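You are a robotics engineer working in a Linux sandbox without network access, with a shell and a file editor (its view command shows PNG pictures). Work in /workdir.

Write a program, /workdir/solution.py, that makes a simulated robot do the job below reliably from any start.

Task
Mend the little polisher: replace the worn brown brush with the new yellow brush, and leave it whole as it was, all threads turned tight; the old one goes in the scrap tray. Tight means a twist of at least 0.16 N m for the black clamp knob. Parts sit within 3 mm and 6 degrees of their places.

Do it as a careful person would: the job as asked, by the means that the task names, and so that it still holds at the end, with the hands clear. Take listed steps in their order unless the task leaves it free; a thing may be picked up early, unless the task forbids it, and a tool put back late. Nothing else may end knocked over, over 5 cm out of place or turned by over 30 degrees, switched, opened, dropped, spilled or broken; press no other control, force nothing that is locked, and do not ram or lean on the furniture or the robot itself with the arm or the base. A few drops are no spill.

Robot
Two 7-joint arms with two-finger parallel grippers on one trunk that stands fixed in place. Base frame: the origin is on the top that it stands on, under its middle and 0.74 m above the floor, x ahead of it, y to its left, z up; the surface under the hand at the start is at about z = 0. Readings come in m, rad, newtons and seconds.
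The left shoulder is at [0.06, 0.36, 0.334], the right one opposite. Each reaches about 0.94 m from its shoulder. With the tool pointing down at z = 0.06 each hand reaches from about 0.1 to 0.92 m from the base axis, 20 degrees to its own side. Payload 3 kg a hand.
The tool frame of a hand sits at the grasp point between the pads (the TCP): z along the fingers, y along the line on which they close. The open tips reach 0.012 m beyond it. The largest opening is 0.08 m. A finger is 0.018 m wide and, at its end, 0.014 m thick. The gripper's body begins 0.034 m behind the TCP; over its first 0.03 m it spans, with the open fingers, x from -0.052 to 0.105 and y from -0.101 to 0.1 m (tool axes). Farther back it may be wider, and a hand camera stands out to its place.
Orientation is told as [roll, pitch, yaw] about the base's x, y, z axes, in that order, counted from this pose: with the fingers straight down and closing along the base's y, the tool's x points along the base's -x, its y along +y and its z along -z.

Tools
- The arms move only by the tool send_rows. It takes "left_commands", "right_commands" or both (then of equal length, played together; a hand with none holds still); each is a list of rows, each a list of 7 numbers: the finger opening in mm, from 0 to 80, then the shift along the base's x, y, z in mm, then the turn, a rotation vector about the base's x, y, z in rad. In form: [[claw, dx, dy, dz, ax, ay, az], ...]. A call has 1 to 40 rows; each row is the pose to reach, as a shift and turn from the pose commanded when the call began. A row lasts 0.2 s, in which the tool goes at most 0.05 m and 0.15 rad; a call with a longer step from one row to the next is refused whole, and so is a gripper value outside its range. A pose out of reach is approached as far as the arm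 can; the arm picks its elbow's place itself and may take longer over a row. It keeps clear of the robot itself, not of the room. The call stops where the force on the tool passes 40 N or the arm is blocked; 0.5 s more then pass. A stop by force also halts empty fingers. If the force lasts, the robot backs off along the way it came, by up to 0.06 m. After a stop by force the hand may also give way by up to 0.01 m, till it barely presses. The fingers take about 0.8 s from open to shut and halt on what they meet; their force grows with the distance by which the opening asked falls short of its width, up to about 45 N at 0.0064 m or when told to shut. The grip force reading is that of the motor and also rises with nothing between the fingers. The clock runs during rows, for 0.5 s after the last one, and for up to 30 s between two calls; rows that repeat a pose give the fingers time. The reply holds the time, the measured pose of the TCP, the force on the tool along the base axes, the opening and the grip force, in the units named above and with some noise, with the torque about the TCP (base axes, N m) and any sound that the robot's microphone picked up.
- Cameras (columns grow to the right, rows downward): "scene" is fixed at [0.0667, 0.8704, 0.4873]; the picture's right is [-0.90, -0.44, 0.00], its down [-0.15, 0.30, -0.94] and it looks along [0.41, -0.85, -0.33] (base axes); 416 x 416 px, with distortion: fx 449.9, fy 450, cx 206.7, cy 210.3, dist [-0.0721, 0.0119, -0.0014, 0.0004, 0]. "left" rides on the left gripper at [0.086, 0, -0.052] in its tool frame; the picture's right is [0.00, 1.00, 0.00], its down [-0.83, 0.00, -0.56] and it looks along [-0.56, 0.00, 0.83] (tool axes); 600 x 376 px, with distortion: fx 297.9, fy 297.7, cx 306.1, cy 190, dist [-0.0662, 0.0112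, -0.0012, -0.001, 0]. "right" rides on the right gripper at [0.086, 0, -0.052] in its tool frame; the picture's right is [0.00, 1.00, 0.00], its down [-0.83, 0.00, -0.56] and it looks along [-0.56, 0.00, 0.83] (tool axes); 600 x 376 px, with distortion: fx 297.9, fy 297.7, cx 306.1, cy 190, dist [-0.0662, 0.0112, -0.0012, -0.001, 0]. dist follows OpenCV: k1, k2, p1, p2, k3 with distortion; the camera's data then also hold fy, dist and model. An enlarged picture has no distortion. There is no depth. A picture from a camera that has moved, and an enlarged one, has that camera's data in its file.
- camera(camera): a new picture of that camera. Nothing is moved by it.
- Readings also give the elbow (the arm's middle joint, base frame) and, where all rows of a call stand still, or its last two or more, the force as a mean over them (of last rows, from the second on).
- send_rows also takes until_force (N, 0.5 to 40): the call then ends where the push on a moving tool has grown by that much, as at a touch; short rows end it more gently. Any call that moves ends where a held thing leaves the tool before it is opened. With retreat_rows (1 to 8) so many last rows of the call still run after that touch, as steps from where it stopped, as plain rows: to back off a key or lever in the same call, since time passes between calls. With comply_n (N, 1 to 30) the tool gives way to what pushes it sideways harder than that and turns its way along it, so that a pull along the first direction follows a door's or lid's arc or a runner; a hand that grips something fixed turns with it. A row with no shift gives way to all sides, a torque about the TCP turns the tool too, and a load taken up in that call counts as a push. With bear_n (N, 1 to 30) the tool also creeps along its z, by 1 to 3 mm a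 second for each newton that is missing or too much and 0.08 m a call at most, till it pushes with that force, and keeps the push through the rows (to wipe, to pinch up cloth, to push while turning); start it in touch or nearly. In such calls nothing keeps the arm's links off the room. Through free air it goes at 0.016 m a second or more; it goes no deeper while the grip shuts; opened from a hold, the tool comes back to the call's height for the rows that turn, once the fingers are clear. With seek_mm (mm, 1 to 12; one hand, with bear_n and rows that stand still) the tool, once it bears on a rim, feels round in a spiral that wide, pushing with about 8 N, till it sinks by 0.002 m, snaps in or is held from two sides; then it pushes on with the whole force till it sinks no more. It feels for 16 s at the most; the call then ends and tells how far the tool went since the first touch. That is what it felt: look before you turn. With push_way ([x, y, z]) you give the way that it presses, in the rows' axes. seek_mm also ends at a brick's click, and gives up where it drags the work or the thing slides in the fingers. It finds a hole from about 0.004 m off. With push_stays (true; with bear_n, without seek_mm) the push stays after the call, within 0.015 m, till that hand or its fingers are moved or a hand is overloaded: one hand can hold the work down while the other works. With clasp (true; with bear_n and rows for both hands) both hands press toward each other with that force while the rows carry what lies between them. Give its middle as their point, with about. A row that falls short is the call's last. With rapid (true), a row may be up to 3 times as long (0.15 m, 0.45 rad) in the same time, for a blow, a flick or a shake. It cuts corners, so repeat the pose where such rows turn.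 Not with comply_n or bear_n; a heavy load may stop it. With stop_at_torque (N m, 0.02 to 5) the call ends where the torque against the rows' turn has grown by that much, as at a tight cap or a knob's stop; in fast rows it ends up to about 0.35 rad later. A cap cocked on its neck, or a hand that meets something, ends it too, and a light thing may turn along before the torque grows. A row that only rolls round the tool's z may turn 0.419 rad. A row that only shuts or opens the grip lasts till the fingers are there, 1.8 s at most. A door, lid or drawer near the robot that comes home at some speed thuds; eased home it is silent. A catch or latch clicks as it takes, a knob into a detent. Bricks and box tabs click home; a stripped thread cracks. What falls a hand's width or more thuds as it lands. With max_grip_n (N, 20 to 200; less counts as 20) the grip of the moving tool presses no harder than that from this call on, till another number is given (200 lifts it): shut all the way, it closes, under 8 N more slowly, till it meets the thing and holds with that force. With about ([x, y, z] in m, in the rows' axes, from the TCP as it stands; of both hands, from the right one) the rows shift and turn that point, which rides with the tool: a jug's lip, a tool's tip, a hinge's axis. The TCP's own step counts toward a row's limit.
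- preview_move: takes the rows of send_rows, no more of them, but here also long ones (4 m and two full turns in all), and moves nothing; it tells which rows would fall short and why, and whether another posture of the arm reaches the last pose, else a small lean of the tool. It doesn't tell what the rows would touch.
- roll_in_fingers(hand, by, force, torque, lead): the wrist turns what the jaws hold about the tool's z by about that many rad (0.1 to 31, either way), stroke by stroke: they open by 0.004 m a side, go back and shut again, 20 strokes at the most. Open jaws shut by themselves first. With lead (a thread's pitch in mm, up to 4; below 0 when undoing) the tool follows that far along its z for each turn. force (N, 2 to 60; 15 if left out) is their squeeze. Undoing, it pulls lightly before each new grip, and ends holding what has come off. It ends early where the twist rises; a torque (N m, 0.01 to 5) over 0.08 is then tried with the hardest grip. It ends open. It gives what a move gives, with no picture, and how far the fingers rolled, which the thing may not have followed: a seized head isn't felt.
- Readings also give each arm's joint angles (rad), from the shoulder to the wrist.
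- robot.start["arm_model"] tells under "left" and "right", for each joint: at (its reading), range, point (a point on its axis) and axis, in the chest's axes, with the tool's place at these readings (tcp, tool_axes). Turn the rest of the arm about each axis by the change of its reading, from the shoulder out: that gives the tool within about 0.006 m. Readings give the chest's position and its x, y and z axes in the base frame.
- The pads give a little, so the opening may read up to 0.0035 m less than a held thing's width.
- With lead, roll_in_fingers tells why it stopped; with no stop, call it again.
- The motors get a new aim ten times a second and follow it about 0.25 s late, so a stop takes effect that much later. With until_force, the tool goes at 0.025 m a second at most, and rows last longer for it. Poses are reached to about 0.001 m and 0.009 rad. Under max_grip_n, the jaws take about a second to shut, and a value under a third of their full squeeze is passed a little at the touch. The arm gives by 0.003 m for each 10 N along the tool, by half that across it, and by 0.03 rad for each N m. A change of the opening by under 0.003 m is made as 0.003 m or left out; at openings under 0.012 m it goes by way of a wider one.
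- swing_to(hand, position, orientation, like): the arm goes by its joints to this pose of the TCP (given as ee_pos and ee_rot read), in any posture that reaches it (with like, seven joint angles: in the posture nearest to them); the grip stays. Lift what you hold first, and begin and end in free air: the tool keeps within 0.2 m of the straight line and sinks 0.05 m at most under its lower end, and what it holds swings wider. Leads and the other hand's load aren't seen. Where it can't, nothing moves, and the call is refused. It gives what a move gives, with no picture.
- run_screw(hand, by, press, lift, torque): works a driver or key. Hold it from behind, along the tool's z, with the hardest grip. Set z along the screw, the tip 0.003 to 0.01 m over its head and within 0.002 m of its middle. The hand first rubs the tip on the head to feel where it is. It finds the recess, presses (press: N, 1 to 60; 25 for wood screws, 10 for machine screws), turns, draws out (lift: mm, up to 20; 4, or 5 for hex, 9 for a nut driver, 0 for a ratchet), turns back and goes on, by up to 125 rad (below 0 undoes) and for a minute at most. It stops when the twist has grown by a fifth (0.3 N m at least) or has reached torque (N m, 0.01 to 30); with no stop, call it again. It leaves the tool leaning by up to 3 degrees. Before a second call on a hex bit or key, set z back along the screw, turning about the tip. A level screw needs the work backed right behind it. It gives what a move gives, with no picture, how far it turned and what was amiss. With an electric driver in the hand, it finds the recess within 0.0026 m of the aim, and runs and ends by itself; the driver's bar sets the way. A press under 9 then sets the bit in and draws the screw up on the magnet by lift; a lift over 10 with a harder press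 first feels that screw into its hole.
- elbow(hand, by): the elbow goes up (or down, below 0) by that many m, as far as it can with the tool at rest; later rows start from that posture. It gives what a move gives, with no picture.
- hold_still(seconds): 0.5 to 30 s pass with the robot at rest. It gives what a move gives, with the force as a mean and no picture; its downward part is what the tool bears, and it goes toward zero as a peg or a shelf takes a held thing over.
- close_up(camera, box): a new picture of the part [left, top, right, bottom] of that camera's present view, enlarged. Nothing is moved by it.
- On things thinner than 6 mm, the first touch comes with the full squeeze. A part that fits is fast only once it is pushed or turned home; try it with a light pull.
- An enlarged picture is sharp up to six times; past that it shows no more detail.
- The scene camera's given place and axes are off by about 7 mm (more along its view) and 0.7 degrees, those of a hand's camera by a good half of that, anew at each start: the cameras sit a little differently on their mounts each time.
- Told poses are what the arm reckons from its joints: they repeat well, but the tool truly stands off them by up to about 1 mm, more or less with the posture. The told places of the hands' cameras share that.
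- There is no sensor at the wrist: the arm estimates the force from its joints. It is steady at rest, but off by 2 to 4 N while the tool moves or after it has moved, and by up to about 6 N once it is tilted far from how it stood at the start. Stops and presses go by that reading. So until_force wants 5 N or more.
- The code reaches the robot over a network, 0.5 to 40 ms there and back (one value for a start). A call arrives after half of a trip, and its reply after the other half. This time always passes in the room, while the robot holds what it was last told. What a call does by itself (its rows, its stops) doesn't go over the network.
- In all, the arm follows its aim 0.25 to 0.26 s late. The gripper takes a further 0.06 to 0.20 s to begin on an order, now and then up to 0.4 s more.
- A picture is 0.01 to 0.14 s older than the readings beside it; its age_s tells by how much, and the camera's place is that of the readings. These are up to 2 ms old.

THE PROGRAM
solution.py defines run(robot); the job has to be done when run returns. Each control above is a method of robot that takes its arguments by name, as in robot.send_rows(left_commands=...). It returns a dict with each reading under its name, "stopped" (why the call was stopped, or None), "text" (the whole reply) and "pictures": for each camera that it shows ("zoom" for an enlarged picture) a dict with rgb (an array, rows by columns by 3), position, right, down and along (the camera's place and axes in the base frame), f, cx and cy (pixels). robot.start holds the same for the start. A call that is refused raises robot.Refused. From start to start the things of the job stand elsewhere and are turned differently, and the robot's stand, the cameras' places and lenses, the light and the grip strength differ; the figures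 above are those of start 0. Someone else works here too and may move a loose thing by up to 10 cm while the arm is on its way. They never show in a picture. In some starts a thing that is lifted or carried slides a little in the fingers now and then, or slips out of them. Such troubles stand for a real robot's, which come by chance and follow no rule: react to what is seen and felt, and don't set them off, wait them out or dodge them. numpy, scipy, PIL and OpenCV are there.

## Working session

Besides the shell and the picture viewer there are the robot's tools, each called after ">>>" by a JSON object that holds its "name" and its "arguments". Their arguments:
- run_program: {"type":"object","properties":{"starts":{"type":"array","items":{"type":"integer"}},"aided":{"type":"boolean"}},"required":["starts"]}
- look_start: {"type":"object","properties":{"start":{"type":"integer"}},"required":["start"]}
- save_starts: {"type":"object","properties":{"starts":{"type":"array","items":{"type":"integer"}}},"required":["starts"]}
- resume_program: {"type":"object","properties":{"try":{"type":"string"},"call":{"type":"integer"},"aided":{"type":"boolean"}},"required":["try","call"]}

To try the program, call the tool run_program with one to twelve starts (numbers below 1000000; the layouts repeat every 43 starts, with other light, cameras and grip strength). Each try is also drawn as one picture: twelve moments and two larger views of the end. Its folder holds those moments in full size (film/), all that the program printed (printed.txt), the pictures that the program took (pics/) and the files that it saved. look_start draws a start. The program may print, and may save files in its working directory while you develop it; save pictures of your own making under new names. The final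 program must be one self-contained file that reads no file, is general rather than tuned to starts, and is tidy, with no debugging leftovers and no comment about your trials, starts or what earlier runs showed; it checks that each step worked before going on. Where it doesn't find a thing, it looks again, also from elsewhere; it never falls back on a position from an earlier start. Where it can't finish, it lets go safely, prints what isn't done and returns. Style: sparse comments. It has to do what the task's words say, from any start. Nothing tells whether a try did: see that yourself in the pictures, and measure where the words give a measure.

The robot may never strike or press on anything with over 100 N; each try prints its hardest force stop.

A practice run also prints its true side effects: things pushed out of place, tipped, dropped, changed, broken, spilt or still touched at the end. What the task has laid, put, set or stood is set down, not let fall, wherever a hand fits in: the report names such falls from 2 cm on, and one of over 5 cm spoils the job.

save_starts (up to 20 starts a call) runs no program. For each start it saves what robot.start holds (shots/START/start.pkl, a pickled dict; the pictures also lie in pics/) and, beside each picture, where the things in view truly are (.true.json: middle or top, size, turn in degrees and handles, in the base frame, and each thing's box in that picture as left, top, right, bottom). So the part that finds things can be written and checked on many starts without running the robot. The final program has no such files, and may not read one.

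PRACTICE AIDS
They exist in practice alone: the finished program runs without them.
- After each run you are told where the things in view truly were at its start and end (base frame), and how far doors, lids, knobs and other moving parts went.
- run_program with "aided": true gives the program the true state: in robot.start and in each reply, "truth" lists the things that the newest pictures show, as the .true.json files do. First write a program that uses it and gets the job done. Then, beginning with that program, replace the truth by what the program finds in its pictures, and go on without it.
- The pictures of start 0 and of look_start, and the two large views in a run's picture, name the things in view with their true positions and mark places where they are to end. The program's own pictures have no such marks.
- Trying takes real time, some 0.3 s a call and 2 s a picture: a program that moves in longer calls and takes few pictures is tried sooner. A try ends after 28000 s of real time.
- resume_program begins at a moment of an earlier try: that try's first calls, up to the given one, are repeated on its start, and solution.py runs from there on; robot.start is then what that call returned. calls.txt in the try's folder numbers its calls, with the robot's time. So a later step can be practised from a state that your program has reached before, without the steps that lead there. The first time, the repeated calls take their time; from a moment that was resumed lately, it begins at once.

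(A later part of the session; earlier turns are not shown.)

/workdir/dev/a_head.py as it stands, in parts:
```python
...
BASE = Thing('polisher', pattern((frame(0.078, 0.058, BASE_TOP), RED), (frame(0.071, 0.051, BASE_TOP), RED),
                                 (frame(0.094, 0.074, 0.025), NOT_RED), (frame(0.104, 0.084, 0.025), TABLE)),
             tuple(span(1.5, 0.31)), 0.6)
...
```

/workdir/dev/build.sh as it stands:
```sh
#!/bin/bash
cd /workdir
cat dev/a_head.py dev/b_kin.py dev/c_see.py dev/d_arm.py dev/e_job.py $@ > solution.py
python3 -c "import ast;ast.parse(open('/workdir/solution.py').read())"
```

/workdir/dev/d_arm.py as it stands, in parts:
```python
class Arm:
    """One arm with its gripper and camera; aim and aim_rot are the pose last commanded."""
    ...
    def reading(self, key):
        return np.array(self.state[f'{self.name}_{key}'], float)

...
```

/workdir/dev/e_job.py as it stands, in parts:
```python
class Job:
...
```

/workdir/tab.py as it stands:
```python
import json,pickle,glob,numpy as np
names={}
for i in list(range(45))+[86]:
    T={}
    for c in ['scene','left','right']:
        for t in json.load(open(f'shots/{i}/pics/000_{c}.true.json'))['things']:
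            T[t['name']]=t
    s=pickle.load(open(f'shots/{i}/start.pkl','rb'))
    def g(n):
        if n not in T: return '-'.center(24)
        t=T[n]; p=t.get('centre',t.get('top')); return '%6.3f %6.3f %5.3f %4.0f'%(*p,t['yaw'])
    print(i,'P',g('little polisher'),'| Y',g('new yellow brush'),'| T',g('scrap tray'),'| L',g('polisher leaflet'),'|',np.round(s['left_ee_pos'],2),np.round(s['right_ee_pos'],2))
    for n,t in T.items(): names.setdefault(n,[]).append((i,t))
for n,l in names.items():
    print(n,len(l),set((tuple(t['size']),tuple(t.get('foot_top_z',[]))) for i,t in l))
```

```bash
cd /workdir && cat dev/d_arm.py
```

```text
class Arm:
    """One arm with its gripper and camera; aim and aim_rot are the pose last commanded."""

    def __init__(self, robot, name, state):
        self.robot, self.name, self.state = robot, name, state
        self.chain = Chain(state['arm_model'][name], np.array(state['chest position']))
        self.side = np.sign(self.chain.shoulder[1])
        self.opening = min(80.0, 1000 * self.width)
        self.held = None
        self.resting = False
        self.calibrated = False
        self.aim, self.aim_rot = self.pos, self.rot
        camera = robot.start['pictures'][name]
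        axes = np.array([camera['right'], camera['down'], camera['along']]).T
        self.mount = np.r_[(camera['position'] - self.pos) @ self.rot, Rot.from_matrix(self.rot.T @ axes).as_rotvec()]

    def reading(self, key):
        return np.array(self.state[f'{self.name}_{key}'], float)

    @property
    def pos(self):
        return self.reading('ee_pos')

    @property
    def rot(self):
        return Rot.from_euler('xyz', self.reading('ee_rot')).as_matrix() @ TOOL_DOWN

    @property
    def width(self):
        return float(self.reading('width'))

    def call(self, tool, **options):
        reply = getattr(self.robot, tool)(**options)
        self.state.update(reply)
        return reply

    def bearing(self, point):
        return np.arctan2(point[1] - self.chain.shoulder[1], point[0] - self.chain.shoulder[0])

    def check_hold(self, stopped):
        if self.held and ('left the tool' in (stopped or '') or self.width < self.held.width - 0.006):
            raise Slip

    def follow(self, points, rots, settle=0, **options):
        """Go through these poses; returns why the move was stopped, if it was."""
        self.resting = False
        for first in range(0, len(points), 22):
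            p, R = points[first:first + 22], rots[first:first + 22]
            rows = np.c_[np.full(len(p), self.opening), 1000 * (p - self.aim),
                         Rot.from_matrix(R @ self.aim_rot.T).as_rotvec()].tolist()
            rows += rows[-1:] * settle * (first + 22 >= len(points))
            stopped = self.call('send_rows', **{f'{self.name}_commands': rows}, **options)['stopped']
            self.aim, self.aim_rot = p[-1], R[-1]
            if stopped and 'as much as was asked' in stopped:
                self.aim = at(self.aim, self.pos[2])
            elif stopped or np.linalg.norm(self.pos - self.aim) > 0.01:
                self.aim, self.aim_rot = self.pos, self.rot
                stopped = stopped or 'fell short'
            self.check_hold(stopped)
            if stopped:
                return stopped
        return None

    def glide(self, point, rot=None, step=0.03, **options):
        turn = np.zeros(3) if rot is None else Rot.from_matrix(rot @ self.aim_rot.T).as_rotvec()
        count = int(max(np.linalg.norm(point - self.aim) / step, np.linalg.norm(turn) / 0.12)) + 1
        shares = np.linspace(0, 1, count + 1)[1:, None]
        return self.follow(self.aim + shares * (point - self.aim),
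                           Rot.from_rotvec(shares * turn).as_matrix() @ self.aim_rot, **options)

    def feel(self, z, force, step=0.006):
        """Go straight up or down to this height; returns whether something stopped the hand before."""
        return bool(self.glide(at(self.aim, z), step=step, until_force=force))

    def fingers(self, opening):
        self.opening = opening
        self.follow(self.aim[None], self.aim_rot[None], settle=3)

    def grasp(self, part):
        # Short of shut, so that emptied fingers don't close on the spindle.
        self.fingers(1000 * part.width - 9)
        if abs(self.width - part.width) > 0.004:
            return False
        self.held = part
        return True

    def release(self, opening=55):
        self.held = None
        self.fingers(opening)

    def swing(self, point, rot):
        """Go by the joints, in free air, to the posture with the elbow up."""
        posture = self.chain.inverse(point[None], rot[None])[0][0]
        try:
            stopped = self.call('swing_to', hand=self.name, position=point.tolist(), like=posture.tolist(),
                                orientation=Rot.from_matrix(rot @ TOOL_DOWN).as_euler('xyz').tolist())['stopped']
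        except self.robot.Refused:
            return 'refused'
        self.resting = False
        self.aim, self.aim_rot = (self.pos, self.rot) if stopped else (point, rot)
        self.check_hold(stopped)
        return stopped

    def roll(self, by, **options):
        reply = self.call('roll_in_fingers', hand=self.name, by=by, force=25, lead=np.sign(by) * 1.25, **options)
        self.aim, self.aim_rot, self.opening = self.pos, self.rot, 1000 * self.width
        return reply['stopped'] or '', abs(reply['fingers rolled'])

    def route(self, point, yaw, lean, height):
        """Poses that lead up, round the arm's own base at this height or above, and down."""
        yaw_now = np.arctan2(-self.aim_rot[0, 1], self.aim_rot[1, 1])
        lean_now = np.arctan2(-self.aim_rot[:, 2] @ heading(yaw_now), -self.aim_rot[2, 2])
        start, end = (np.array([apart(p, self.chain.shoulder), self.bearing(p), wrap(y - self.bearing(p)), tip, p[2]])
                      for p, y, tip in ((self.aim, yaw_now, lean_now), (point, yaw, lean)))
        keys = [start, np.r_[start[:4], max(start[4], height)], np.r_[end[:4], max(end[4], height)], end]
        legs = [end[None]]
        for a, b in zip(keys[-2::-1], keys[:0:-1]):
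            out, round_, turn, tip, rise = b - a
            rows = max(np.linalg.norm([out, max(a[0], b[0]) * round_, rise]) / 0.028, np.hypot(round_ + turn, tip) / 0.08)
            shares = np.linspace(0, np.pi, int(np.ceil(rows - 1e-6)), endpoint=False)
            legs.insert(0, a + (1 - np.cos(shares))[:, None] / 2 * (b - a))
        out, bearing, turn, tip, z = np.concatenate(legs).T
        points = at(self.chain.shoulder, 0) + out[:, None] * heading(bearing) + z[:, None] * UP
        return points, stance(bearing + turn, tip)

    def merit(self, points, rots, solids):
        """For each pose: 1 or more if it is well clear of the joints' limits and the solids, below 0 if not."""
        postures, slack = self.chain.inverse(points, rots)
        centres, radii = self.chain.balls(postures)
        return np.minimum(slack / 0.4, (distance(solids, centres) - radii).min(1) / 0.03)

    def look(self, mask=True):
        view = View(self.call('camera', camera=self.name)['pictures'][self.name], self.pos, self.rot, self.mount)
        for side in (-1, 1) if mask else ():
            pad = self.width / 2
            view.hide(lattice([-0.011, 0.011], side * (pad + np.array([0, 0.016])), [-0.008, 0.012]))
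            view.hide(np.r_[lattice([-0.011, 0.011], side * (pad + np.array([0.006, 0.018])), [-0.006]),
                            lattice([-0.013, 0.013], side * (pad + np.array([0.012, 0.04])), [-0.035])])
        return view

    def look_past(self):
        """A view of the room, without what the hand holds."""
        view = self.look()
        if self.held:
            radius, grip = self.held.radius + 0.003, self.held.grip
            view.hide(np.r_[circle(radius, 0.02 - grip, 24), circle(radius, -grip, 24)] @ stance(0, self.held.lean))
        return view

    def in_fingers(self):
        """Where the held part's grip point lies, and how it is turned, in the axes of a part held upright."""
        view = self.look()
        axes = view.rot @ stance(0, self.held.lean).T
        params, share = fit(view, self.held, view.pos, (0.006, 0.001, 0.007, 0.03, 0.3, 0), axes, held=True)
        return params if share > 0.45 else None
```

```bash
cd /workdir && cat dev/e_job.py
```

```text
class Job:
    def __init__(self, robot):
        state = dict(robot.start)
        self.arms = [Arm(robot, name, state) for name in ('left', 'right')]
        self.stack = [WORN, *OVER_THE_BRUSH]
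        self.spots = {}
        self.floors = {}
        self.room = None
        self.tight = False

    # What is where

    def seat(self, part):
        """Height of a part's foot on the spindle."""
        under = self.stack[:self.stack.index(part)] if part in self.stack else self.stack
        return COLLAR_TOP + sum(p.height for p in under) + 0.001 * (part is KNOB)

    def home(self, part):
        if part in self.stack:
            return BASE
        return TRAY if self.floors.get(part) == TRAY_FLOOR else None

    def solids(self, arm, but=None):
        other = next(a for a in self.arms if a is not arm)
        solids = [post((0, 0), 0.045, 2.0), Solid(0, 0, 0, 0.04, 0.08, 0.02, 0.13),
                  post(arm.chain.shoulder, 0.065, 0.40), post(other.chain.shoulder, 0.12, 0.75),
                  post(other.aim, 0.16, 0.75), Solid(1.6, 0, 0, 1.0, 2.0, 0, 0.21), Solid(1.76, 0, 0, 1.0, 2.0, 0, 2.0)]
        for thing, (x, y, yaw) in self.spots.items():
            if thing is but:
                continue
            if thing is BASE:
                solids += [Solid(x, y, yaw, 0.087, 0.067, 0, BASE_TOP), post((x, y), 0.047, SPINDLE_TOP + 0.005)]
            elif thing is TRAY:
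                solids.append(Solid(x, y, yaw, 0.075, 0.065, 0, 0.022))
            elif thing is LEAFLET:
                for front in np.arange(0, 0.15, 0.03):
                    middle = at((x, y), 0) + (front + 0.2) / 2 * heading(yaw)
                    solids.append(Solid(*middle[:2], yaw, (0.2 - front) / 2, 0.21, 0.008, 1.75 * front + 0.05))
            else:
                solids.append(post((x, y), thing.radius, self.floors[thing] + thing.height))
        return solids

    def find(self, thing, views, middle, reach):
        """Note where the views show a thing near the middle; returns whether they do."""
        floors = [0.0] if not isinstance(thing, Part) else [TRAY_FLOOR] if thing is WORN else [0.0]
        for z in floors:
            spot = search(views, thing, middle, reach, z)
            if spot is None:
                continue
            if isinstance(thing, Part):
                if any(apart(spot, s) < other.radius + 0.01 for other, s in self.spots.items()
                       if isinstance(other, Part) and other is not thing):
                    continue
                in_tray = distance([Solid(*self.spots[TRAY], 0.072, 0.062, 0, 1)], at(spot, 0)) < -0.6 * thing.radius
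                self.floors[thing] = TRAY_FLOOR if in_tray else 0.0
            self.spots[thing] = spot
            return True
        return False

    def notice(self, view):
        """Follow things that no longer show where they were."""
        for thing, spot in list(self.spots.items()):
            seen, right = votes([view], thing, spot[None], self.floors.get(thing, 0.0))
            if seen > 0.5 and right < (thing.least - 0.2) * seen:
                self.find(thing, [view], spot, (0.12, 0.12))

    def survey(self):
        views = []
        for arm in self.arms:
            arm.release(80)
            arm.glide(at(arm.aim, max(arm.aim[2], 0.40)))
            self.rest(arm)
        for arm in self.arms:
            for _ in range(3):
                mount, share = mount_by_pads(arm.look(mask=False), arm.mount)
                if share > 0.6:
                    arm.mount = mount
                    break
                arm.swing(arm.aim + 0.03 * UP, stance(0.4 * arm.side, 0.5))
            else:
                raise Trouble(f"the {arm.name} camera doesn't show the fingers")
            views.append(arm.look())
        missing = [BASE, TRAY, LEAFLET, YELLOW]
        for point in ((0.42, 0.18, 0.45), (0.48, 0.38, 0.45), (0.32, 0.12, 0.5)):
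            for arm in self.arms:
                arm.swing(np.array(point) * [1, arm.side, 1], stance(0, 0.6))
                views.append(arm.look())
                self.rest(arm)
            missing = [thing for thing in missing if not self.find(thing, views, (0.32, 0), (0.32, 0.68))]
            if not missing:
                break
        if set(missing) - {LEAFLET}:
            raise Trouble("can't find the " + ', '.join(thing.name for thing in missing))
        cells = lattice(np.arange(0, 0.7, 0.005), np.arange(-0.8, 0.8, 0.005), [0.0]).reshape(140, -1, 3)
        free = np.any([view.read(view.colours, view.pixels(cells), smooth=False) >> TABLE & 1 for view in views], 0)
        self.room = cells[::5, ::5].reshape(-1, 3), 0.005 * ndimage.distance_transform_edt(np.pad(free, 1))[1:-1:5, 1:-1:5].ravel()

    def hunt(self, arm, thing, middle):
        """Look for a thing from higher up and from all sides."""
        self.activate(arm)
        lookouts = [at(middle, 0.38) + reach * heading(yaw) for reach, yaw in
                    ((0.1, 0), (0.2, 1.2), (0.2, -1.2), (0.12, 2.6), (0.12, -2.6))]
        for point in lookouts + [np.array([0.42, y * arm.side, 0.45]) for y in (0.18, 0.4, -0.05)]:
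            merit, yaw = self.approach(arm, point, [point[2]], 0.6)
            if merit > 0:
                self.travel(arm, point, yaw, 0.6)
                if self.find(thing, [arm.look_past()], point, (0.35, 0.35)):
                    return True
        return False

    # Getting there

    def approach(self, arm, xy, heights, lean, but=None, step=0.15):
        """The best yaw to work at a place from, with its merit."""
        turns = span(2.4, step)
        yaws = arm.bearing(xy) + np.repeat(turns, len(heights))
        points = np.tile([at(xy, z) for z in heights], (len(turns), 1))
        merits = arm.merit(points, stance(yaws, lean), self.solids(arm, but)).reshape(len(turns), -1).min(1)
        best = (np.tanh(merits) - 0.04 * np.abs(turns)).argmax()
        return merits[best], arm.bearing(xy) + turns[best]

    def site(self, arm, part, thing):
        """Merit and yaw for handling a part on the spindle, in the tray or where it lies."""
        foot = self.seat(part) if thing is BASE else TRAY_FLOOR if thing is TRAY else self.floors[part]
        heights = np.linspace(foot + part.grip, TRAVEL, 4)
        return self.approach(arm, self.spots[thing], heights, part.lean, but=thing)

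    def parking(self, arm, part):
        """A free place on the table for the held part, and the yaw to work there from."""
        cells, room = self.room
        room = np.minimum(room, distance(self.solids(arm), cells)) - part.radius
        cost = np.linalg.norm(cells[:, :2] - arm.aim[:2], axis=1) - 3 * np.minimum(room, 0.07)
        order = [i for i in np.argsort(cost) if room[i] > 0.025]
        best, tried = (0, None, None), []
        for cell in cells[order]:
            if best[0] >= 0.9 or len(tried) >= 60:
                break
            if all(apart(cell, other) > 0.04 for other in tried):
                tried.append(cell)
                merit, yaw = self.approach(arm, cell, (part.grip, 0.12, TRAVEL), part.lean, step=0.3)
                if merit > best[0]:
                    best = merit, cell, yaw
        if best[1] is None:
            raise Trouble(f'there is no free place for the {part.name}')
        return best[1:]

    def travel(self, arm, point, yaw, lean):
        routes = []
        for height in (TRAVEL, 0.32, 0.42):
            points, rots = arm.route(point, yaw, lean, height)
            high = points[:, 2] >= TRAVEL - 1e-6
            routes.append((arm.merit(points[high], rots[high], self.solids(arm)).min(), points, rots))
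            if routes[-1][0] > 0.2:
                break
        _, points, rots = max(routes, key=lambda route: route[0])
        if arm.follow(points, rots, settle=1):
            arm.glide(at(arm.aim, max(arm.aim[2], 0.34)))
            if arm.swing(at(point, max(point[2], 0.34)), stance(yaw, lean)) or arm.glide(point, settle=1):
                raise Again

    def rest(self, arm):
        if arm.resting:
            return
        yaw = 0.8 * arm.side
        point = at(arm.chain.shoulder, 0.42) + 0.26 * heading(yaw)
        arm.glide(at(arm.aim, max(arm.aim[2], 0.34)))
        if arm.swing(point, stance(yaw, LEAN)) and arm.follow(*arm.route(point, yaw, LEAN, 0.42)):
            raise Trouble(f"the {arm.name} arm can't get out of the way")
        arm.resting = True

    def activate(self, arm):
        self.rest(next(a for a in self.arms if a is not arm))

    def choose(self, part, goal):
        """The arm that best takes a part from where it is to the goal."""
        places = [BASE if part in self.stack else part] + [goal] * (goal is not None)

        def score(arm):
            merit = min(self.site(arm, part, place)[0] for place in places)
            reach = min(apart(self.spots[places[0]], arm.chain.shoulder), 0.45) * (goal is None)
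            return min(merit, 0.7) + 0.1 * (not arm.resting) + 2 * reach if merit > 0 and arm.calibrated else merit - 9

        arm = max(self.arms, key=score)
        if score(arm) < 0:
            raise Trouble(f'neither arm can handle the {part.name} where it is')
        self.activate(arm)
        return arm

    # Measuring

    def calibrate(self, arm):
        """Find how the camera sits, from the buffing wheel as seen on the way down to it."""
        self.activate(arm)
        arm.release(80)
        for _ in range(4):
            heights = (0.34, 0.275, 0.215)
            merit, yaw = self.approach(arm, self.spots[BASE], heights, LEAN, but=BASE)
            if merit <= 0:
                return
            spot = self.spots[BASE]
            try:
                self.travel(arm, at(spot, heights[0]), yaw, LEAN)
                if not self.find(BASE, [arm.look()], spot, (0.13, 0.13)):
                    self.hunt(arm, BASE, spot)
                    continue
            except Again:
                continue
            if apart(spot, self.spots[BASE]) > 0.02:
                continue
            views = []
            for z in heights:
                arm.glide(at(self.spots[BASE], z), settle=2)
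                views.append(arm.look(mask=False))
            mount, middle, share = mount_by_part(views, arm.mount, WHEEL, at(self.spots[BASE], self.seat(CREAM)))
            if share > 0.45:
                arm.mount, arm.calibrated = mount, True
                self.spots[BASE][:2] = middle
                return

    def measure_spindle(self, view):
        """Note where the view shows the spindle; returns whether it does."""
        part = COLLAR if not self.stack else WHEEL if KNOB in self.stack else self.stack[-1]
        z = part.grip + (COLLAR_TOP if not self.stack else self.seat(CREAM if part is WHEEL else part))
        spot = self.spots[BASE]
        params, share = fit(view, part, at(spot, z), (0.003, 0.003, 0, 0, 0, 0))
        if share < 0.58:
            if not self.find(BASE, [view], spot, (0.13, 0.13)):
                return False
            reach = 0.004 if part is WORN else 0.01
            params, share = fit(view, part, at(self.spots[BASE], z), (reach, reach, 0, 0, 0, 0))
            if share < 0.38:
                return False
        self.spots[BASE] = self.spots[BASE] + at(params, 0)
        return True

    def lookout(self, arm, target, radius, yaw, lean):
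        """Go where a ring on the target shows beside the held part."""
        view = arm.look_past()
        axes = stance(yaw) @ TOOL_DOWN
        shifts = lattice((0, 0.06, 0.11, 0.16, 0.22), (0, -0.08, 0.08, -0.15, 0.15, -0.22, 0.22), (0, 0.06))
        points = at(target, TRAVEL) + shifts[np.argsort(np.linalg.norm(shifts * [1, 1.5, 2], axis=1))] @ axes.T
        merits = arm.merit(points, stance(np.full(len(points), yaw), lean), self.solids(arm))
        scores = []
        for point, merit in zip(points, merits):
            view.place(point, stance(yaw, lean), arm.mount)
            scores.append(view.shows(view.pixels(target + circle(radius, 0, 16))).mean() * (merit > 0.1))
        self.travel(arm, points[np.argmax(scores)], yaw, lean)
        return arm.look_past()

    def reach_spindle(self, arm, part):
        """Come near the spindle and measure it; returns the yaw to work there from."""
        for _ in range(4):
            spot = self.spots[BASE]
            merit, yaw = self.site(arm, part, BASE)
            if merit <= 0:
                break
            if arm.held:
                view = self.lookout(arm, at(spot, self.seat(part)), 0.028, yaw, part.lean)
            else:
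                self.travel(arm, at(spot, 0.22), yaw, part.lean)
                view = arm.look()
            if not self.measure_spindle(view):
                if apart(spot, self.spots[BASE]) < 0.01:
                    self.hunt(arm, BASE, spot)
            elif apart(spot, self.spots[BASE]) < 0.012:
                self.notice(view)
                return yaw
        raise Again

    def measure_part(self, view, part, reach):
        centre = at(self.spots[part], self.floors[part] + part.grip)
        params, share = fit(view, part, centre, (reach, reach, 0, 0, 0, 0.53 * (part is KNOB)))
        if share > 0.42:
            self.spots[part] = at(centre + params[:3], 0.0)
        return share > 0.42

    # Handling

    def lift(self, arm, clear):
        """Draw the held part straight up till the TCP is at the clear height."""
        for _ in range(4):
            if not arm.feel(clear, 14, step=0.01):
                return
            arm.glide(arm.aim + at(np.clip(arm.reading('wrist_force') * 1e-4, -5e-4, 5e-4), -0.001))
        arm.feel(self.seat(arm.held) + arm.held.grip - 0.002, 8)
        arm.release()
        raise Again

    def take_off(self, arm, part):
        arm.release()
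        yaw = self.reach_spindle(arm, part)
        grip = at(self.spots[BASE], self.seat(part) + part.grip)
        arm.glide(at(grip, arm.aim[2]), stance(yaw, part.lean))
        if arm.feel(grip[2], 8, step=0.01) and arm.pos[2] > grip[2] + 0.002:
            raise Again
        if part is KNOB:
            self.unscrew(arm)
        if not arm.grasp(part):
            arm.release()
            raise Again
        self.lift(arm, SPINDLE_TOP + part.grip + 0.008)
        self.stack.remove(part)

    def unscrew(self, arm):
        for _ in range(4):
            if 'come off' in arm.roll(-20)[0]:
                return
        raise Trouble("the knob doesn't come off")

    def pick_up(self, arm, part):
        arm.release()
        spot = self.spots[part]
        yaw = self.site(arm, part, part)[1]
        self.travel(arm, at(spot, TRAVEL), yaw, part.lean)
        view = arm.look()
        if not (self.find(part, [view], spot, (0.13, 0.13)) or self.hunt(arm, part, spot)):
            raise Trouble(f"can't find the {part.name}")
        self.notice(view)
        if apart(spot, self.spots[part]) > 0.015 or apart(spot, arm.aim) > 0.015:
            raise Again
        z = self.floors[part] + part.grip
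        arm.glide(at(self.spots[part], z + 0.06), settle=2)
        if not self.measure_part(arm.look(), part, 0.007):
            raise Again
        arm.glide(at(self.spots[part], z + 0.035))
        if arm.feel(z, 8) and arm.pos[2] > z + 0.002 or not arm.grasp(part):
            arm.release()
            raise Again
        del self.spots[part], self.floors[part]
        arm.glide(at(arm.aim, z + 0.03), step=0.008)

    def set_down(self, arm, xy, floor, yaw):
        part = arm.held
        z = floor + part.grip
        self.travel(arm, at(xy, z + 0.04), yaw, part.lean)
        if not arm.feel(z + 0.01, 6):
            arm.feel(z - 0.005, 5, step=0.002)
        if arm.pos[2] > z + 0.012:
            arm.glide(at(xy, TRAVEL))
            return False
        arm.release()
        self.spots[part], self.floors[part] = at(xy, 0.0), floor
        arm.glide(at(xy, z + 0.04), step=0.015)
        arm.glide(at(xy, TRAVEL), settle=1)
        view = arm.look()
        if not (self.find(part, [view], xy, (0.06, 0.06)) or self.hunt(arm, part, xy)):
            raise Trouble(f"can't find the {part.name} after setting it down")
        self.notice(view)
        return True

    def park(self, arm):
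        for _ in range(3):
            cell, yaw = self.parking(arm, arm.held)
            if self.set_down(arm, cell, 0.0, yaw):
                return
            cells, room = self.room
            room[:] = np.minimum(room, np.linalg.norm(cells - cell, axis=1) - 0.08)
        raise Trouble(f'there is no free place for the {arm.held.name}')

    def scrap(self, arm, part):
        for _ in range(4):
            spot = self.spots[TRAY]
            merit, yaw = self.site(arm, part, TRAY)
            if merit <= 0:
                break
            view = self.lookout(arm, at(spot, 0.01), 0.075, yaw, part.lean)
            if not self.find(TRAY, [view], spot, (0.13, 0.13)):
                self.hunt(arm, TRAY, spot)
            elif apart(spot, self.spots[TRAY]) < 0.02 and self.set_down(arm, self.spots[TRAY], TRAY_FLOOR, yaw):
                return
        raise Again

    def put_on(self, arm, part):
        yaw = self.reach_spindle(arm, part)
        axes = stance(yaw) @ TOOL_DOWN
        arm.glide(at(self.spots[BASE], SPINDLE_TOP + part.grip + 0.014), stance(yaw, part.lean), settle=1)
        params = np.zeros(6) if part is KNOB else arm.in_fingers()
        if params is None or np.any(np.abs(params[[0, 2, 3, 4]]) > (0.0025, 0.005, 0.06, 0.1)):
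            raise Again
        upright = Rot.from_rotvec(params[3:]).inv()
        offset = axes @ upright.apply(params[:3]) - part.grip * UP
        arm.glide(at(self.spots[BASE], SPINDLE_TOP + 0.005) - offset,
                  axes @ upright.as_matrix() @ stance(0, part.lean), step=0.004, settle=1)
        seat = KNOB_ON_TIP if part is KNOB else self.seat(part)
        for _ in range(4):
            before = arm.pos[2]
            if arm.pos[2] + offset[2] < seat + 0.006 or not arm.feel(seat + 0.005 - offset[2], 8):
                touched = arm.feel(seat - 0.004 - offset[2], 6, step=0.002)
                if not touched or arm.pos[2] + offset[2] < seat + 0.002:
                    break
            if arm.pos[2] + offset[2] > SPINDLE_TOP - 0.004 or arm.pos[2] > before - 0.001:
                break
        if abs(arm.pos[2] + offset[2] - seat) > 0.002:
            self.lift(arm, SPINDLE_TOP + 0.008 - offset[2])
            raise Again
        self.stack.append(part)
        if part is not KNOB:
            arm.release()
            arm.feel(SPINDLE_TOP + 0.03, 12, step=0.02)

    def tighten(self, arm):
        arm.held = None
        for _ in range(6):
            stopped, rolled = arm.roll(20, torque=0.5)
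            if 'twist' in stopped and rolled < 0.8:
                break
        else:
            raise Trouble("the knob doesn't come tight")
        top = self.seat(KNOB) + KNOB.height
        arm.release(60)
        arm.glide(at(self.spots[BASE], top + 0.025))
        arm.fingers(0)
        arm.feel(top + 0.008, 5, step=0.002)
        self.tight = abs(arm.pos[2] - 0.012 - top) < 0.002
        arm.glide(at(arm.aim, TRAVEL))
        if not self.tight:
            raise Trouble("the knob isn't down on the flange")

    def recover(self, arm, part):
        """Find a part that has slipped out of the fingers."""
        lost = arm.pos
        arm.release()
        arm.feel(max(lost[2], 0.22), 12, step=0.02)
        threaded = apart(lost, self.spots[BASE]) < 0.005 and lost[2] - part.grip < SPINDLE_TOP
        if part in self.stack:
            self.stack.remove(part)
        if threaded or not self.hunt(arm, part, lost):
            if apart(lost, self.spots[BASE]) > 0.03:
                raise Trouble(f"the {part.name} has slipped and can't be found")
            self.stack.append(part)

    def bring(self, part, goal):
        """Bring a part to the goal: the spindle (BASE), the TRAY, or anywhere on the table (None)."""
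        for _ in range(12):
            if self.home(part) is goal:
                return
            arm = self.choose(part, goal)
            try:
                try:
                    self.take_off(arm, part) if part in self.stack else self.pick_up(arm, part)
                    if goal is BASE:
                        self.put_on(arm, part)
                    elif goal is TRAY:
                        self.scrap(arm, part)
                    else:
                        self.park(arm)
                except Again:
                    if arm.held:
                        self.park(arm)
            except Slip:
                self.recover(arm, part)
        raise Trouble(f"the {part.name} can't be brought to its place")

    def mend(self):
        self.survey()
        for arm in sorted(self.arms, key=lambda arm: apart(arm.chain.shoulder, self.spots[BASE])):
            self.calibrate(arm)
        for part in reversed(OVER_THE_BRUSH):
            self.bring(part, None)
        self.bring(WORN, TRAY)
        for part in (YELLOW, *OVER_THE_BRUSH):
            self.bring(part, BASE)
        self.tighten(next(arm for arm in self.arms if not arm.resting))

    def withdraw(self):
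        for arm in self.arms:
            if arm.held:
                self.park(arm)
            self.rest(arm)


def run(robot):
    job = Job(robot)
    try:
        job.mend()
        print('The polisher is mended.')
    except Trouble as trouble:
        print('Not done:', trouble)
    job.withdraw()
```

```bash
cd /workdir && cat > dev/debug.py <<'EOF'


# ---- dev wrapper ----
import time as _time, traceback as _tb, functools as _ft
_LOG = []
_TRUTH = {}
_STATE = {'depth': 0, 'job': None, 'n': 0, 'pic': 0}
_NAMES = {'polisher': 'little polisher', 'scrap tray': 'scrap tray', 'leaflet': 'polisher leaflet', 'worn brush': 'worn brown brush',
          'yellow brush': 'new yellow brush', 'black brush': 'black shine brush', 'buffing wheel': 'cream buffing wheel',
          'spacer': 'brass spacer', 'flange': 'steel flange', 'knob': 'black clamp knob'}


def _fmt(v):
    if isinstance(v, (Thing, Arm)):
        return v.name
    if isinstance(v, View):
        return f'view{getattr(v, "no", "")}'
    if isinstance(v, np.ndarray):
        return np.array2string(v, precision=4, suppress_small=True, separator=',', max_line_width=200) if v.size < 10 else f'arr{v.shape}'
    if isinstance(v, (float, np.floating)):
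        return f'{v:.4f}'
    if isinstance(v, (tuple, list)):
        return '(' + ','.join(_fmt(x) for x in v[:8]) + ')'
    return str(v)


def _log(text):
    job = _STATE['job']
    t = job.arms[0].state['time_s'] if job else 0
    with open('log.txt', 'a') as f:
        f.write(f'{t:6.1f} #{_STATE["n"]:<3d} ' + ' ' * _STATE['depth'] + text + '\n')


def _err(job, thing):
    tr = _TRUTH.get(_NAMES.get(thing.name))
    if tr is None or thing not in job.spots:
        return ''
    c = tr.get('centre', tr.get('top'))
    return f' spot={_fmt(job.spots[thing])} err_mm={np.round(1000 * (job.spots[thing][:2] - np.array(c[:2])), 1)}'


def _wrap(owner, name, quiet=False):
    fn = getattr(owner, name) if owner else globals()[name]

    @_ft.wraps(fn)
    def inner(*a, **k):
        shown = a[1:] if owner is Job else a
        head = f'{name}(' + ','.join(_fmt(x) for x in shown) + ')'
        if not quiet:
            _log(head)
        _STATE['depth'] += 1
        t0 = _time.process_time()
        try:
            out = fn(*a, **k)
        except BaseException as e:
            _STATE['depth'] -= 1
            _log(f'!! {name} raised {type(e).__name__} {e} line {_tb.extract_tb(e.__traceback__)[-1].lineno}')
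            raise
        _STATE['depth'] -= 1
        extra = ''
        if name == 'find':
            extra = _err(a[0], a[1])
        if name in ('measure_spindle', 'calibrate'):
            extra = _err(a[0], BASE)
        if name == 'measure_part':
            extra = _err(a[0], a[2])
        if quiet or out is not None or extra:
            _log(f'{head if quiet else name} -> {_fmt(out)}{extra}' + (f' cpu {_time.process_time() - t0:.1f}' if quiet else ''))
        return out
    if owner:
        setattr(owner, name, inner)
    else:
        globals()[name] = inner


for _n in ('survey hunt travel calibrate lookout reach_spindle lift take_off unscrew pick_up set_down park scrap put_on tighten recover bring withdraw').split():
    _wrap(Job, _n)
for _n in 'find site parking choose measure_spindle measure_part'.split():
    _wrap(Job, _n, True)
for _n in 'in_fingers grasp roll swing'.split():
    _wrap(Arm, _n, True)
for _n in 'fit mount_by_pads mount_by_part'.split():
    _wrap(None, _n, True)

_call, _look, _init = Arm.call, Arm.look, Job.__init__
_VIEWS = []


def _call2(self, tool, **options):
    reply = _call(self, tool, **options)
    _STATE['n'] += 1
    for tr in reply.get('truth') or []:
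        _TRUTH[tr['name']] = tr
    if reply.get('stopped') or 'until_force' in options:
        _log(f'  [{tool} {self.name} pos={_fmt(self.pos)} F={_fmt(self.reading("wrist_force"))} w={self.width:.4f} stop={(reply.get("stopped") or "")[:70]}]')
    for key in reply:
        if 'sound' in key or 'heard' in key:
            _log(f'  [sound {reply[key]}]')
    return reply


def _look2(self, mask=True):
    view = _look(self, mask)
    _STATE['pic'] += 1
    view.no = _STATE['pic']
    _VIEWS.append(dict(no=view.no, n=_STATE['n'], arm=self.name, picture={k: v for k, v in view.picture.items()}, pos=view.pos, rot=view.rot,
                       mount=self.mount.copy(), width=self.width, held=self.held.name if self.held else None,
                       truth={k: dict(v) for k, v in _TRUTH.items()}))
    return view


def _init2(self, robot):
    _init(self, robot)
    _STATE['job'] = self
    for tr in robot.start.get('truth') or []:
        _TRUTH[tr['name']] = tr


Arm.call, Arm.look, Job.__init__ = _call2, _look2, _init2
_run = run


def run(robot):
    import pickle
    try:
        _run(robot)
    except BaseException:
        _log(_tb.format_exc())
        print(_tb.format_exc()[-600:])
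    finally:
        pickle.dump(_VIEWS, open('views.pkl', 'wb'))
        print('calls', _STATE['n'], 'pics', _STATE['pic'], 'time', _STATE['job'].arms[0].state['time_s'], 'cpu', round(_time.process_time()))
EOF
dev/build.sh dev/debug.py; cat /tmp/plan.py; python3 tab.py 2>/dev/null | head -50
```

```text
import pickle,json,time
exec(open('/workdir/solution.py').read())
class R: pass
for i in range(43):
    T={}
    for k in (i,i+43):
      for c in ['scene','left','right']:
        try:
            for t in json.load(open(f'shots/{k}/pics/000_{c}.true.json'))['things']: T[t['name']]=t
        except FileNotFoundError: pass
    try:
        for l in pickle.load(open(f'runs/012_start{i}/log.pkl','rb')):
            for t in l['truth']: T[t['name']]=t
    except FileNotFoundError: pass
    r=R(); r.start=pickle.load(open(f'shots/{i}/start.pkl','rb')); job=Job(r)
    for a in job.arms: a.aim=at(a.chain.shoulder,0.42)+0.26*heading(0.8*a.side); a.calibrated=a.resting=True
    for th,n in ((BASE,'little polisher'),(TRAY,'scrap tray'),(LEAFLET,'polisher leaflet'),(YELLOW,'new yellow brush')):
        if n not in T: continue
        t=T[n]; c=np.array(t.get('centre',t.get('top')))[:2]; yw=np.radians(t['yaw'])
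        if th is LEAFLET: yw+=np.pi/2; c=c-0.0965*heading(yw)[:2]
        job.spots[th]=np.r_[c,yw]
    job.floors[YELLOW]=0
    o='%2d'%i
    for nm,part,th in (('knob',KNOB,BASE),('worn',WORN,BASE),('tray',WORN,TRAY),('yel',YELLOW,YELLOW)):
        o+=' |'+nm
        for a in job.arms:
            if th in job.spots:
                m,y=job.site(a,part,th); o+=' %4.1f(%4.1f)'%(m,wrap(y-a.bearing(job.spots[th])))
            else: o+=' '*11
    print(o)
0 P  0.256 -0.017 0.085  -57 | Y            -             | T  0.260  0.235 0.004  -90 | L  0.554  0.036 0.133  -91 | [0.55 0.33 0.45] [ 0.56 -0.11  0.4 ]
1 P  0.204 -0.173 0.085  -75 | Y  0.362 -0.414 0.015   19 | T  0.260  0.135 0.004  -90 | L  0.605 -0.138 0.133  -99 | [ 0.48 -0.07  0.37] [ 0.41 -0.51  0.41]
2 P  0.254 -0.068 0.085  -93 | Y  0.390 -0.260 0.015  115 | T  0.260  0.135 0.004  -90 | L  0.592 -0.202 0.133  -82 | [0.54 0.22 0.44] [ 0.54 -0.26  0.42]
3 P  0.142 -0.166 0.085 -115 | Y  0.356 -0.241 0.015   16 | T  0.260  0.035 0.004  -90 | L  0.585 -0.090 0.133 -104 | [ 0.41 -0.05  0.46] [ 0.34 -0.38  0.37]
4 P  0.216  0.141 0.085  -95 | Y  0.116 -0.090 0.015   73 | T  0.260  0.335 0.004  -90 | L  0.572  0.036 0.133 -105 | [0.34 0.47 0.46] [0.48 0.05 0.37]
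5 P  0.314  0.006 0.085  -45 | Y            -             | T  0.260  0.235 0.004  -90 | L  0.629  0.063 0.133  -82 | [0.53 0.39 0.46] [ 0.59 -0.14  0.36]
6 P  0.224 -0.098 0.085  -89 | Y  0.196 -0.321 0.015   80 | T  0.260  0.135 0.004  -90 | L  0.519 -0.207 0.133 -100 | [0.48 0.08 0.43] [ 0.49 -0.39  0.42]
7 P  0.201  0.105 0.085  -43 | Y  0.221 -0.154 0.015 -163 | T  0.260  0.335 0.011  -90 | L  0.613  0.057 0.133  -86 | [0.39 0.46 0.38] [0.48 0.06 0.37]
8 P  0.200 -0.130 0.085  -33 | Y  0.263 -0.318 0.015  157 | T  0.260  0.135 0.004  -90 | L  0.544  0.023 0.133  -97 | [ 0.6  -0.    0.36] [ 0.41 -0.43  0.38]
9 P  0.330 -0.022 0.085 -156 | Y  0.281 -0.275 0.015  156 | T  0.260  0.235 0.004  -90 | L  0.602  0.050 0.133  -86 | [0.57 0.31 0.4 ] [ 0.55 -0.12  0.4 ]
10 P  0.322 -0.202 0.085  -91 | Y  0.181 -0.456 0.015  -84 | T  0.260  0.035 0.004  -90 | L  0.630 -0.064 0.133  -88 | [ 0.48 -0.07  0.43] [ 0.42 -0.45  0.41]
11 P  0.201  0.123 0.085  -60 | Y  0.132 -0.087 0.015  -30 | T  0.260  0.335 0.011  -90 | L  0.518  0.080 0.133 -105 | [0.41 0.48 0.37] [0.48 0.09 0.44]
12 P  0.254 -0.068 0.085  -98 | Y  0.204 -0.302 0.015   -2 | T  0.260  0.135 0.004  -90 | L  0.524 -0.012 0.133  -99 | [0.62 0.25 0.46] [ 0.5  -0.27  0.44]
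13 P  0.207 -0.116 0.085 -113 | Y  0.446 -0.187 0.015 -166 | T            -             | L  0.639 -0.106 0.133  -90 | [0.41 0.04 0.46] [ 0.54 -0.38  0.38]
14 P  0.300 -0.092 0.085 -124 | Y            -             | T  0.210  0.135 0.004  -90 | L  0.556 -0.130 0.133  -89 | [0.53 0.14 0.46] [ 0.44 -0.34  0.46]
15 P  0.332  0.001 0.085  -84 | Y  0.112 -0.144 0.015  176 | T  0.260  0.235 0.011  -90 | L  0.575  0.082 0.133 -105 | [0.49 0.26 0.36] [ 0.62 -0.22  0.42]
16 P  0.249 -0.143 0.085  -85 | Y  0.233 -0.359 0.015   33 | T  0.260  0.135 0.004  -90 | L  0.593 -0.088 0.133  -83 | [0.48 0.04 0.44] [ 0.39 -0.38  0.4 ]
17 P  0.218 -0.116 0.085  -50 | Y  0.335 -0.314 0.015   59 | T  0.260  0.135 0.004  -90 | L  0.522  0.017 0.133  -84 | [0.48 0.04 0.41] [ 0.5  -0.41  0.41]
18 P  0.237 -0.153 0.085 -130 | Y  0.271 -0.361 0.015   84 | T  0.260  0.085 0.004  -90 | L  0.595 -0.017 0.133  -92 | [ 0.41 -0.04  0.46] [ 0.39 -0.49  0.38]
19 P  0.273 -0.072 0.085 -131 | Y  0.320 -0.293 0.015  -33 | T  0.260  0.235 0.004  -90 | L  0.571 -0.063 0.133  -88 | [0.52 0.15 0.43] [ 0.64 -0.25  0.42]
20 P  0.145 -0.157 0.085 -103 | Y  0.285 -0.359 0.015  146 | T  0.210  0.085 0.004  -90 | L  0.517 -0.095 0.133  -91 | [ 0.53 -0.04  0.4 ] [ 0.41 -0.46  0.38]
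21 P  0.176 -0.078 0.085  -68 | Y  0.303 -0.303 0.015   81 | T  0.260  0.135 0.004  -90 | L  0.515 -0.224 0.133  -80 | [0.53 0.1  0.45] [ 0.51 -0.35  0.38]
22 P  0.222 -0.203 0.085 -140 | Y            -             | T  0.260  0.035 0.004  -90 | L  0.611 -0.216 0.133  -80 | [ 0.51 -0.1   0.43] [ 0.4  -0.43  0.39]
23 P  0.262 -0.227 0.085  -88 | Y  0.364 -0.415 0.015   17 | T  0.260  0.035 0.004  -90 | L  0.615 -0.163 0.133  -92 | [ 0.48 -0.09  0.45] [ 0.43 -0.51  0.36]
24 P  0.312 -0.116 0.085 -101 | Y  0.225 -0.331 0.015  104 | T  0.260  0.135 0.004  -90 | L  0.562 -0.063 0.133 -107 | [0.55 0.13 0.43] [ 0.45 -0.29  0.4 ]
25 P  0.352 -0.203 0.085  -49 | Y  0.228 -0.479 0.015 -109 | T  0.260  0.035 0.004  -90 | L  0.619 -0.225 0.133  -79 | [ 0.48 -0.05  0.39] [ 0.37 -0.38  0.43]
26 P  0.319 -0.042 0.085  -90 | Y  0.315 -0.321 0.015   -3 | T  0.210  0.185 0.004  -90 | L  0.574 -0.090 0.133  -99 | [0.64 0.24 0.42] [ 0.57 -0.29  0.38]
27 P  0.292 -0.065 0.085 -138 | Y  0.281 -0.296 0.015  -28 | T  0.260  0.235 0.004  -90 | L  0.574  0.081 0.133 -109 | [0.55 0.22 0.44] [ 0.63 -0.28  0.4 ]
28 P  0.278  0.139 0.085  -46 | Y  0.272 -0.052 0.015  152 | T  0.260  0.335 0.004  -90 | L  0.590  0.108 0.133  -88 | [0.44 0.45 0.45] [0.56 0.06 0.35]
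29 P  0.211 -0.056 0.085  -32 | Y  0.188 -0.236 0.015  -68 | T  0.260  0.235 0.004  -90 | L  0.538 -0.038 0.133  -70 | [0.64 0.26 0.46] [ 0.52 -0.19  0.4 ]
30 P  0.276 -0.144 0.085 -110 | Y  0.236 -0.392 0.015   -6 | T  0.260  0.135 0.004  -90 | L  0.593 -0.117 0.133  -97 | [0.48 0.06 0.4 ] [ 0.44 -0.36  0.46]
31 P  0.281 -0.153 0.085  177 | Y  0.343 -0.318 0.015  166 | T  0.260  0.135 0.004  -90 | L  0.589 -0.189 0.133  -72 | [0.56 0.02 0.41] [ 0.43 -0.32  0.41]
32 P  0.354 -0.099 0.085  -42 | Y  0.162 -0.206 0.015  -21 | T  0.260  0.135 0.004  -90 | L  0.606 -0.067 0.133  -81 | [0.57 0.14 0.37] [ 0.54 -0.36  0.45]
33 P  0.316  0.192 0.085  -75 | Y  0.183 -0.064 0.015  -73 | T  0.260  0.435 0.011  -90 | L  0.632  0.129 0.133  -86 | [0.39 0.52 0.39] [0.59 0.03 0.42]
34 P  0.177  0.085 0.085 -128 | Y  0.277 -0.154 0.015  113 | T  0.260  0.335 0.004  -90 | L  0.490  0.155 0.133 -106 | [0.41 0.53 0.41] [0.53 0.01 0.43]
35 P  0.357 -0.074 0.085 -126 | Y  0.332 -0.329 0.015  -61 | T  0.260  0.135 0.004  -90 | L  0.641 -0.140 0.133  -91 | [0.64 0.25 0.37] [ 0.58 -0.39  0.44]
36 P  0.267 -0.107 0.085  -81 | Y  0.228 -0.318 0.015   37 | T  0.260  0.185 0.004  -90 | L  0.625 -0.078 0.133  -99 | [0.64 0.2  0.36] [ 0.48 -0.26  0.43]
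37 P  0.213 -0.215 0.085 -146 | Y            -             | T  0.160  0.035 0.004  -90 | L  0.486 -0.246 0.133  -89 | [ 0.48 -0.08  0.45] [ 0.42 -0.56  0.44]
38 P  0.371 -0.100 0.085 -118 | Y  0.153 -0.125 0.015  -65 | T  0.260  0.135 0.004  -90 | L            -             | [0.64 0.22 0.46] [ 0.5  -0.37  0.36]
39 P  0.316  0.022 0.085  -44 | Y  0.329 -0.221 0.015   66 | T  0.260  0.235 0.004  -90 | L  0.553 -0.057 0.133  -91 | [0.44 0.36 0.41] [ 0.48 -0.07  0.36]
40 P  0.344 -0.070 0.085  -83 | Y            -             | T  0.260  0.135 0.004  -90 | L  0.581 -0.225 0.133  -85 | [0.55 0.24 0.42] [ 0.53 -0.24  0.45]
41 P  0.217 -0.128 0.085 -154 | Y  0.291 -0.312 0.015    8 | T  0.260  0.135 0.004  -90 | L  0.628 -0.020 0.133 -101 | [ 0.55 -0.01  0.38] [ 0.39 -0.39  0.43]
42 P  0.224 -0.081 0.085 -109 | Y  0.061 -0.200 0.015 -167 | T  0.260  0.135 0.004  -90 | L  0.634 -0.110 0.133  -92 | [0.66 0.22 0.44] [ 0.56 -0.31  0.45]
43 P  0.256 -0.017 0.085  -57 | Y  0.070 -0.185 0.015   70 | T  0.260  0.235 0.011  -90 | L  0.554  0.036 0.133  -91 | [0.47 0.29 0.37] [ 0.56 -0.1   0.36]
44 P  0.204 -0.173 0.085  -75 | Y  0.362 -0.414 0.015   19 | T  0.260  0.135 0.004  -90 | L  0.605 -0.138 0.133  -99 | [ 0.62 -0.02  0.38] [ 0.43 -0.42  0.46]
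86 P  0.256 -0.017 0.085  -57 | Y  0.070 -0.185 0.015   70 | T  0.260  0.235 0.011  -90 | L  0.554  0.036 0.133  -91 | [0.47 0.27 0.4 ] [ 0.49 -0.17  0.4 ]
little polisher 46 {((0.17, 0.13, 0.17), (0.0, 0.17))}
black shine brush 46 {((0.094, 0.089, 0.029), (0.087, 0.116))}
cream buffing wheel 46 {((0.094, 0.089, 0.029), (0.116, 0.145))}
steel flange 46 {((0.052, 0.052, 0.013), (0.145, 0.158))}
```

>>> {"name": "run_program", "arguments": {"starts": [9], "aided": true}}

```text
start 9: the program ran to its end; ended at 574 s after 207 calls; force stops 0; side effects: none; picture: runs/015_start9/film.png
truly, at the start (base frame, m): little polisher middle [0.33, -0.022, 0.085], turned -156.0 degrees; new yellow brush middle [0.281, -0.275, 0.015], turned 156.0 degrees; black shine brush middle [0.33, -0.022, 0.102], turned -156.0 degrees; cream buffing wheel middle [0.33, -0.022, 0.131], turned -156.0 degrees; steel flange middle [0.33, -0.022, 0.152], turned -156.0 degrees; black clamp knob middle [0.33, -0.022, 0.169], turned -156.0 degrees; worn brown brush middle [0.33, -0.022, 0.061], turned -156.0 degrees; scrap tray top [0.26, 0.235, 0.004], turned -90.0 degrees; polisher leaflet middle [0.602, 0.05, 0.133], turned -86.0 degrees; waterproofing spray can middle [0.71, 0.53, 0.095], turned -90.0 degrees; leather grease tin middle [0.69, 0.42, 0.018], turned -60.0 degrees
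truly, at the end (base frame, m): little polisher middle [0.33, -0.022, 0.085], turned -156.0 degrees; new yellow brush middle [0.33, -0.022, 0.061], turned 164.0 degrees; brass spacer middle [0.538, -0.335, 0.014], turned -10.0 degrees; black shine brush middle [0.451, 0.475, 0.015], turned -102.0 degrees; cream buffing wheel middle [0.301, 0.425, 0.015], turned -166.0 degrees; steel flange middle [0.425, 0.35, 0.007], turned -120.0 degrees; black clamp knob middle [0.199, -0.151, 0.01], turned -111.0 degrees; worn brown brush middle [0.256, 0.234, 0.019], turned 141.0 degrees; scrap tray top [0.26, 0.235, 0.004], turned -90.0 degrees
Not done: can't find the spacer
calls 207 pics 47 time 573.5 cpu 14
```

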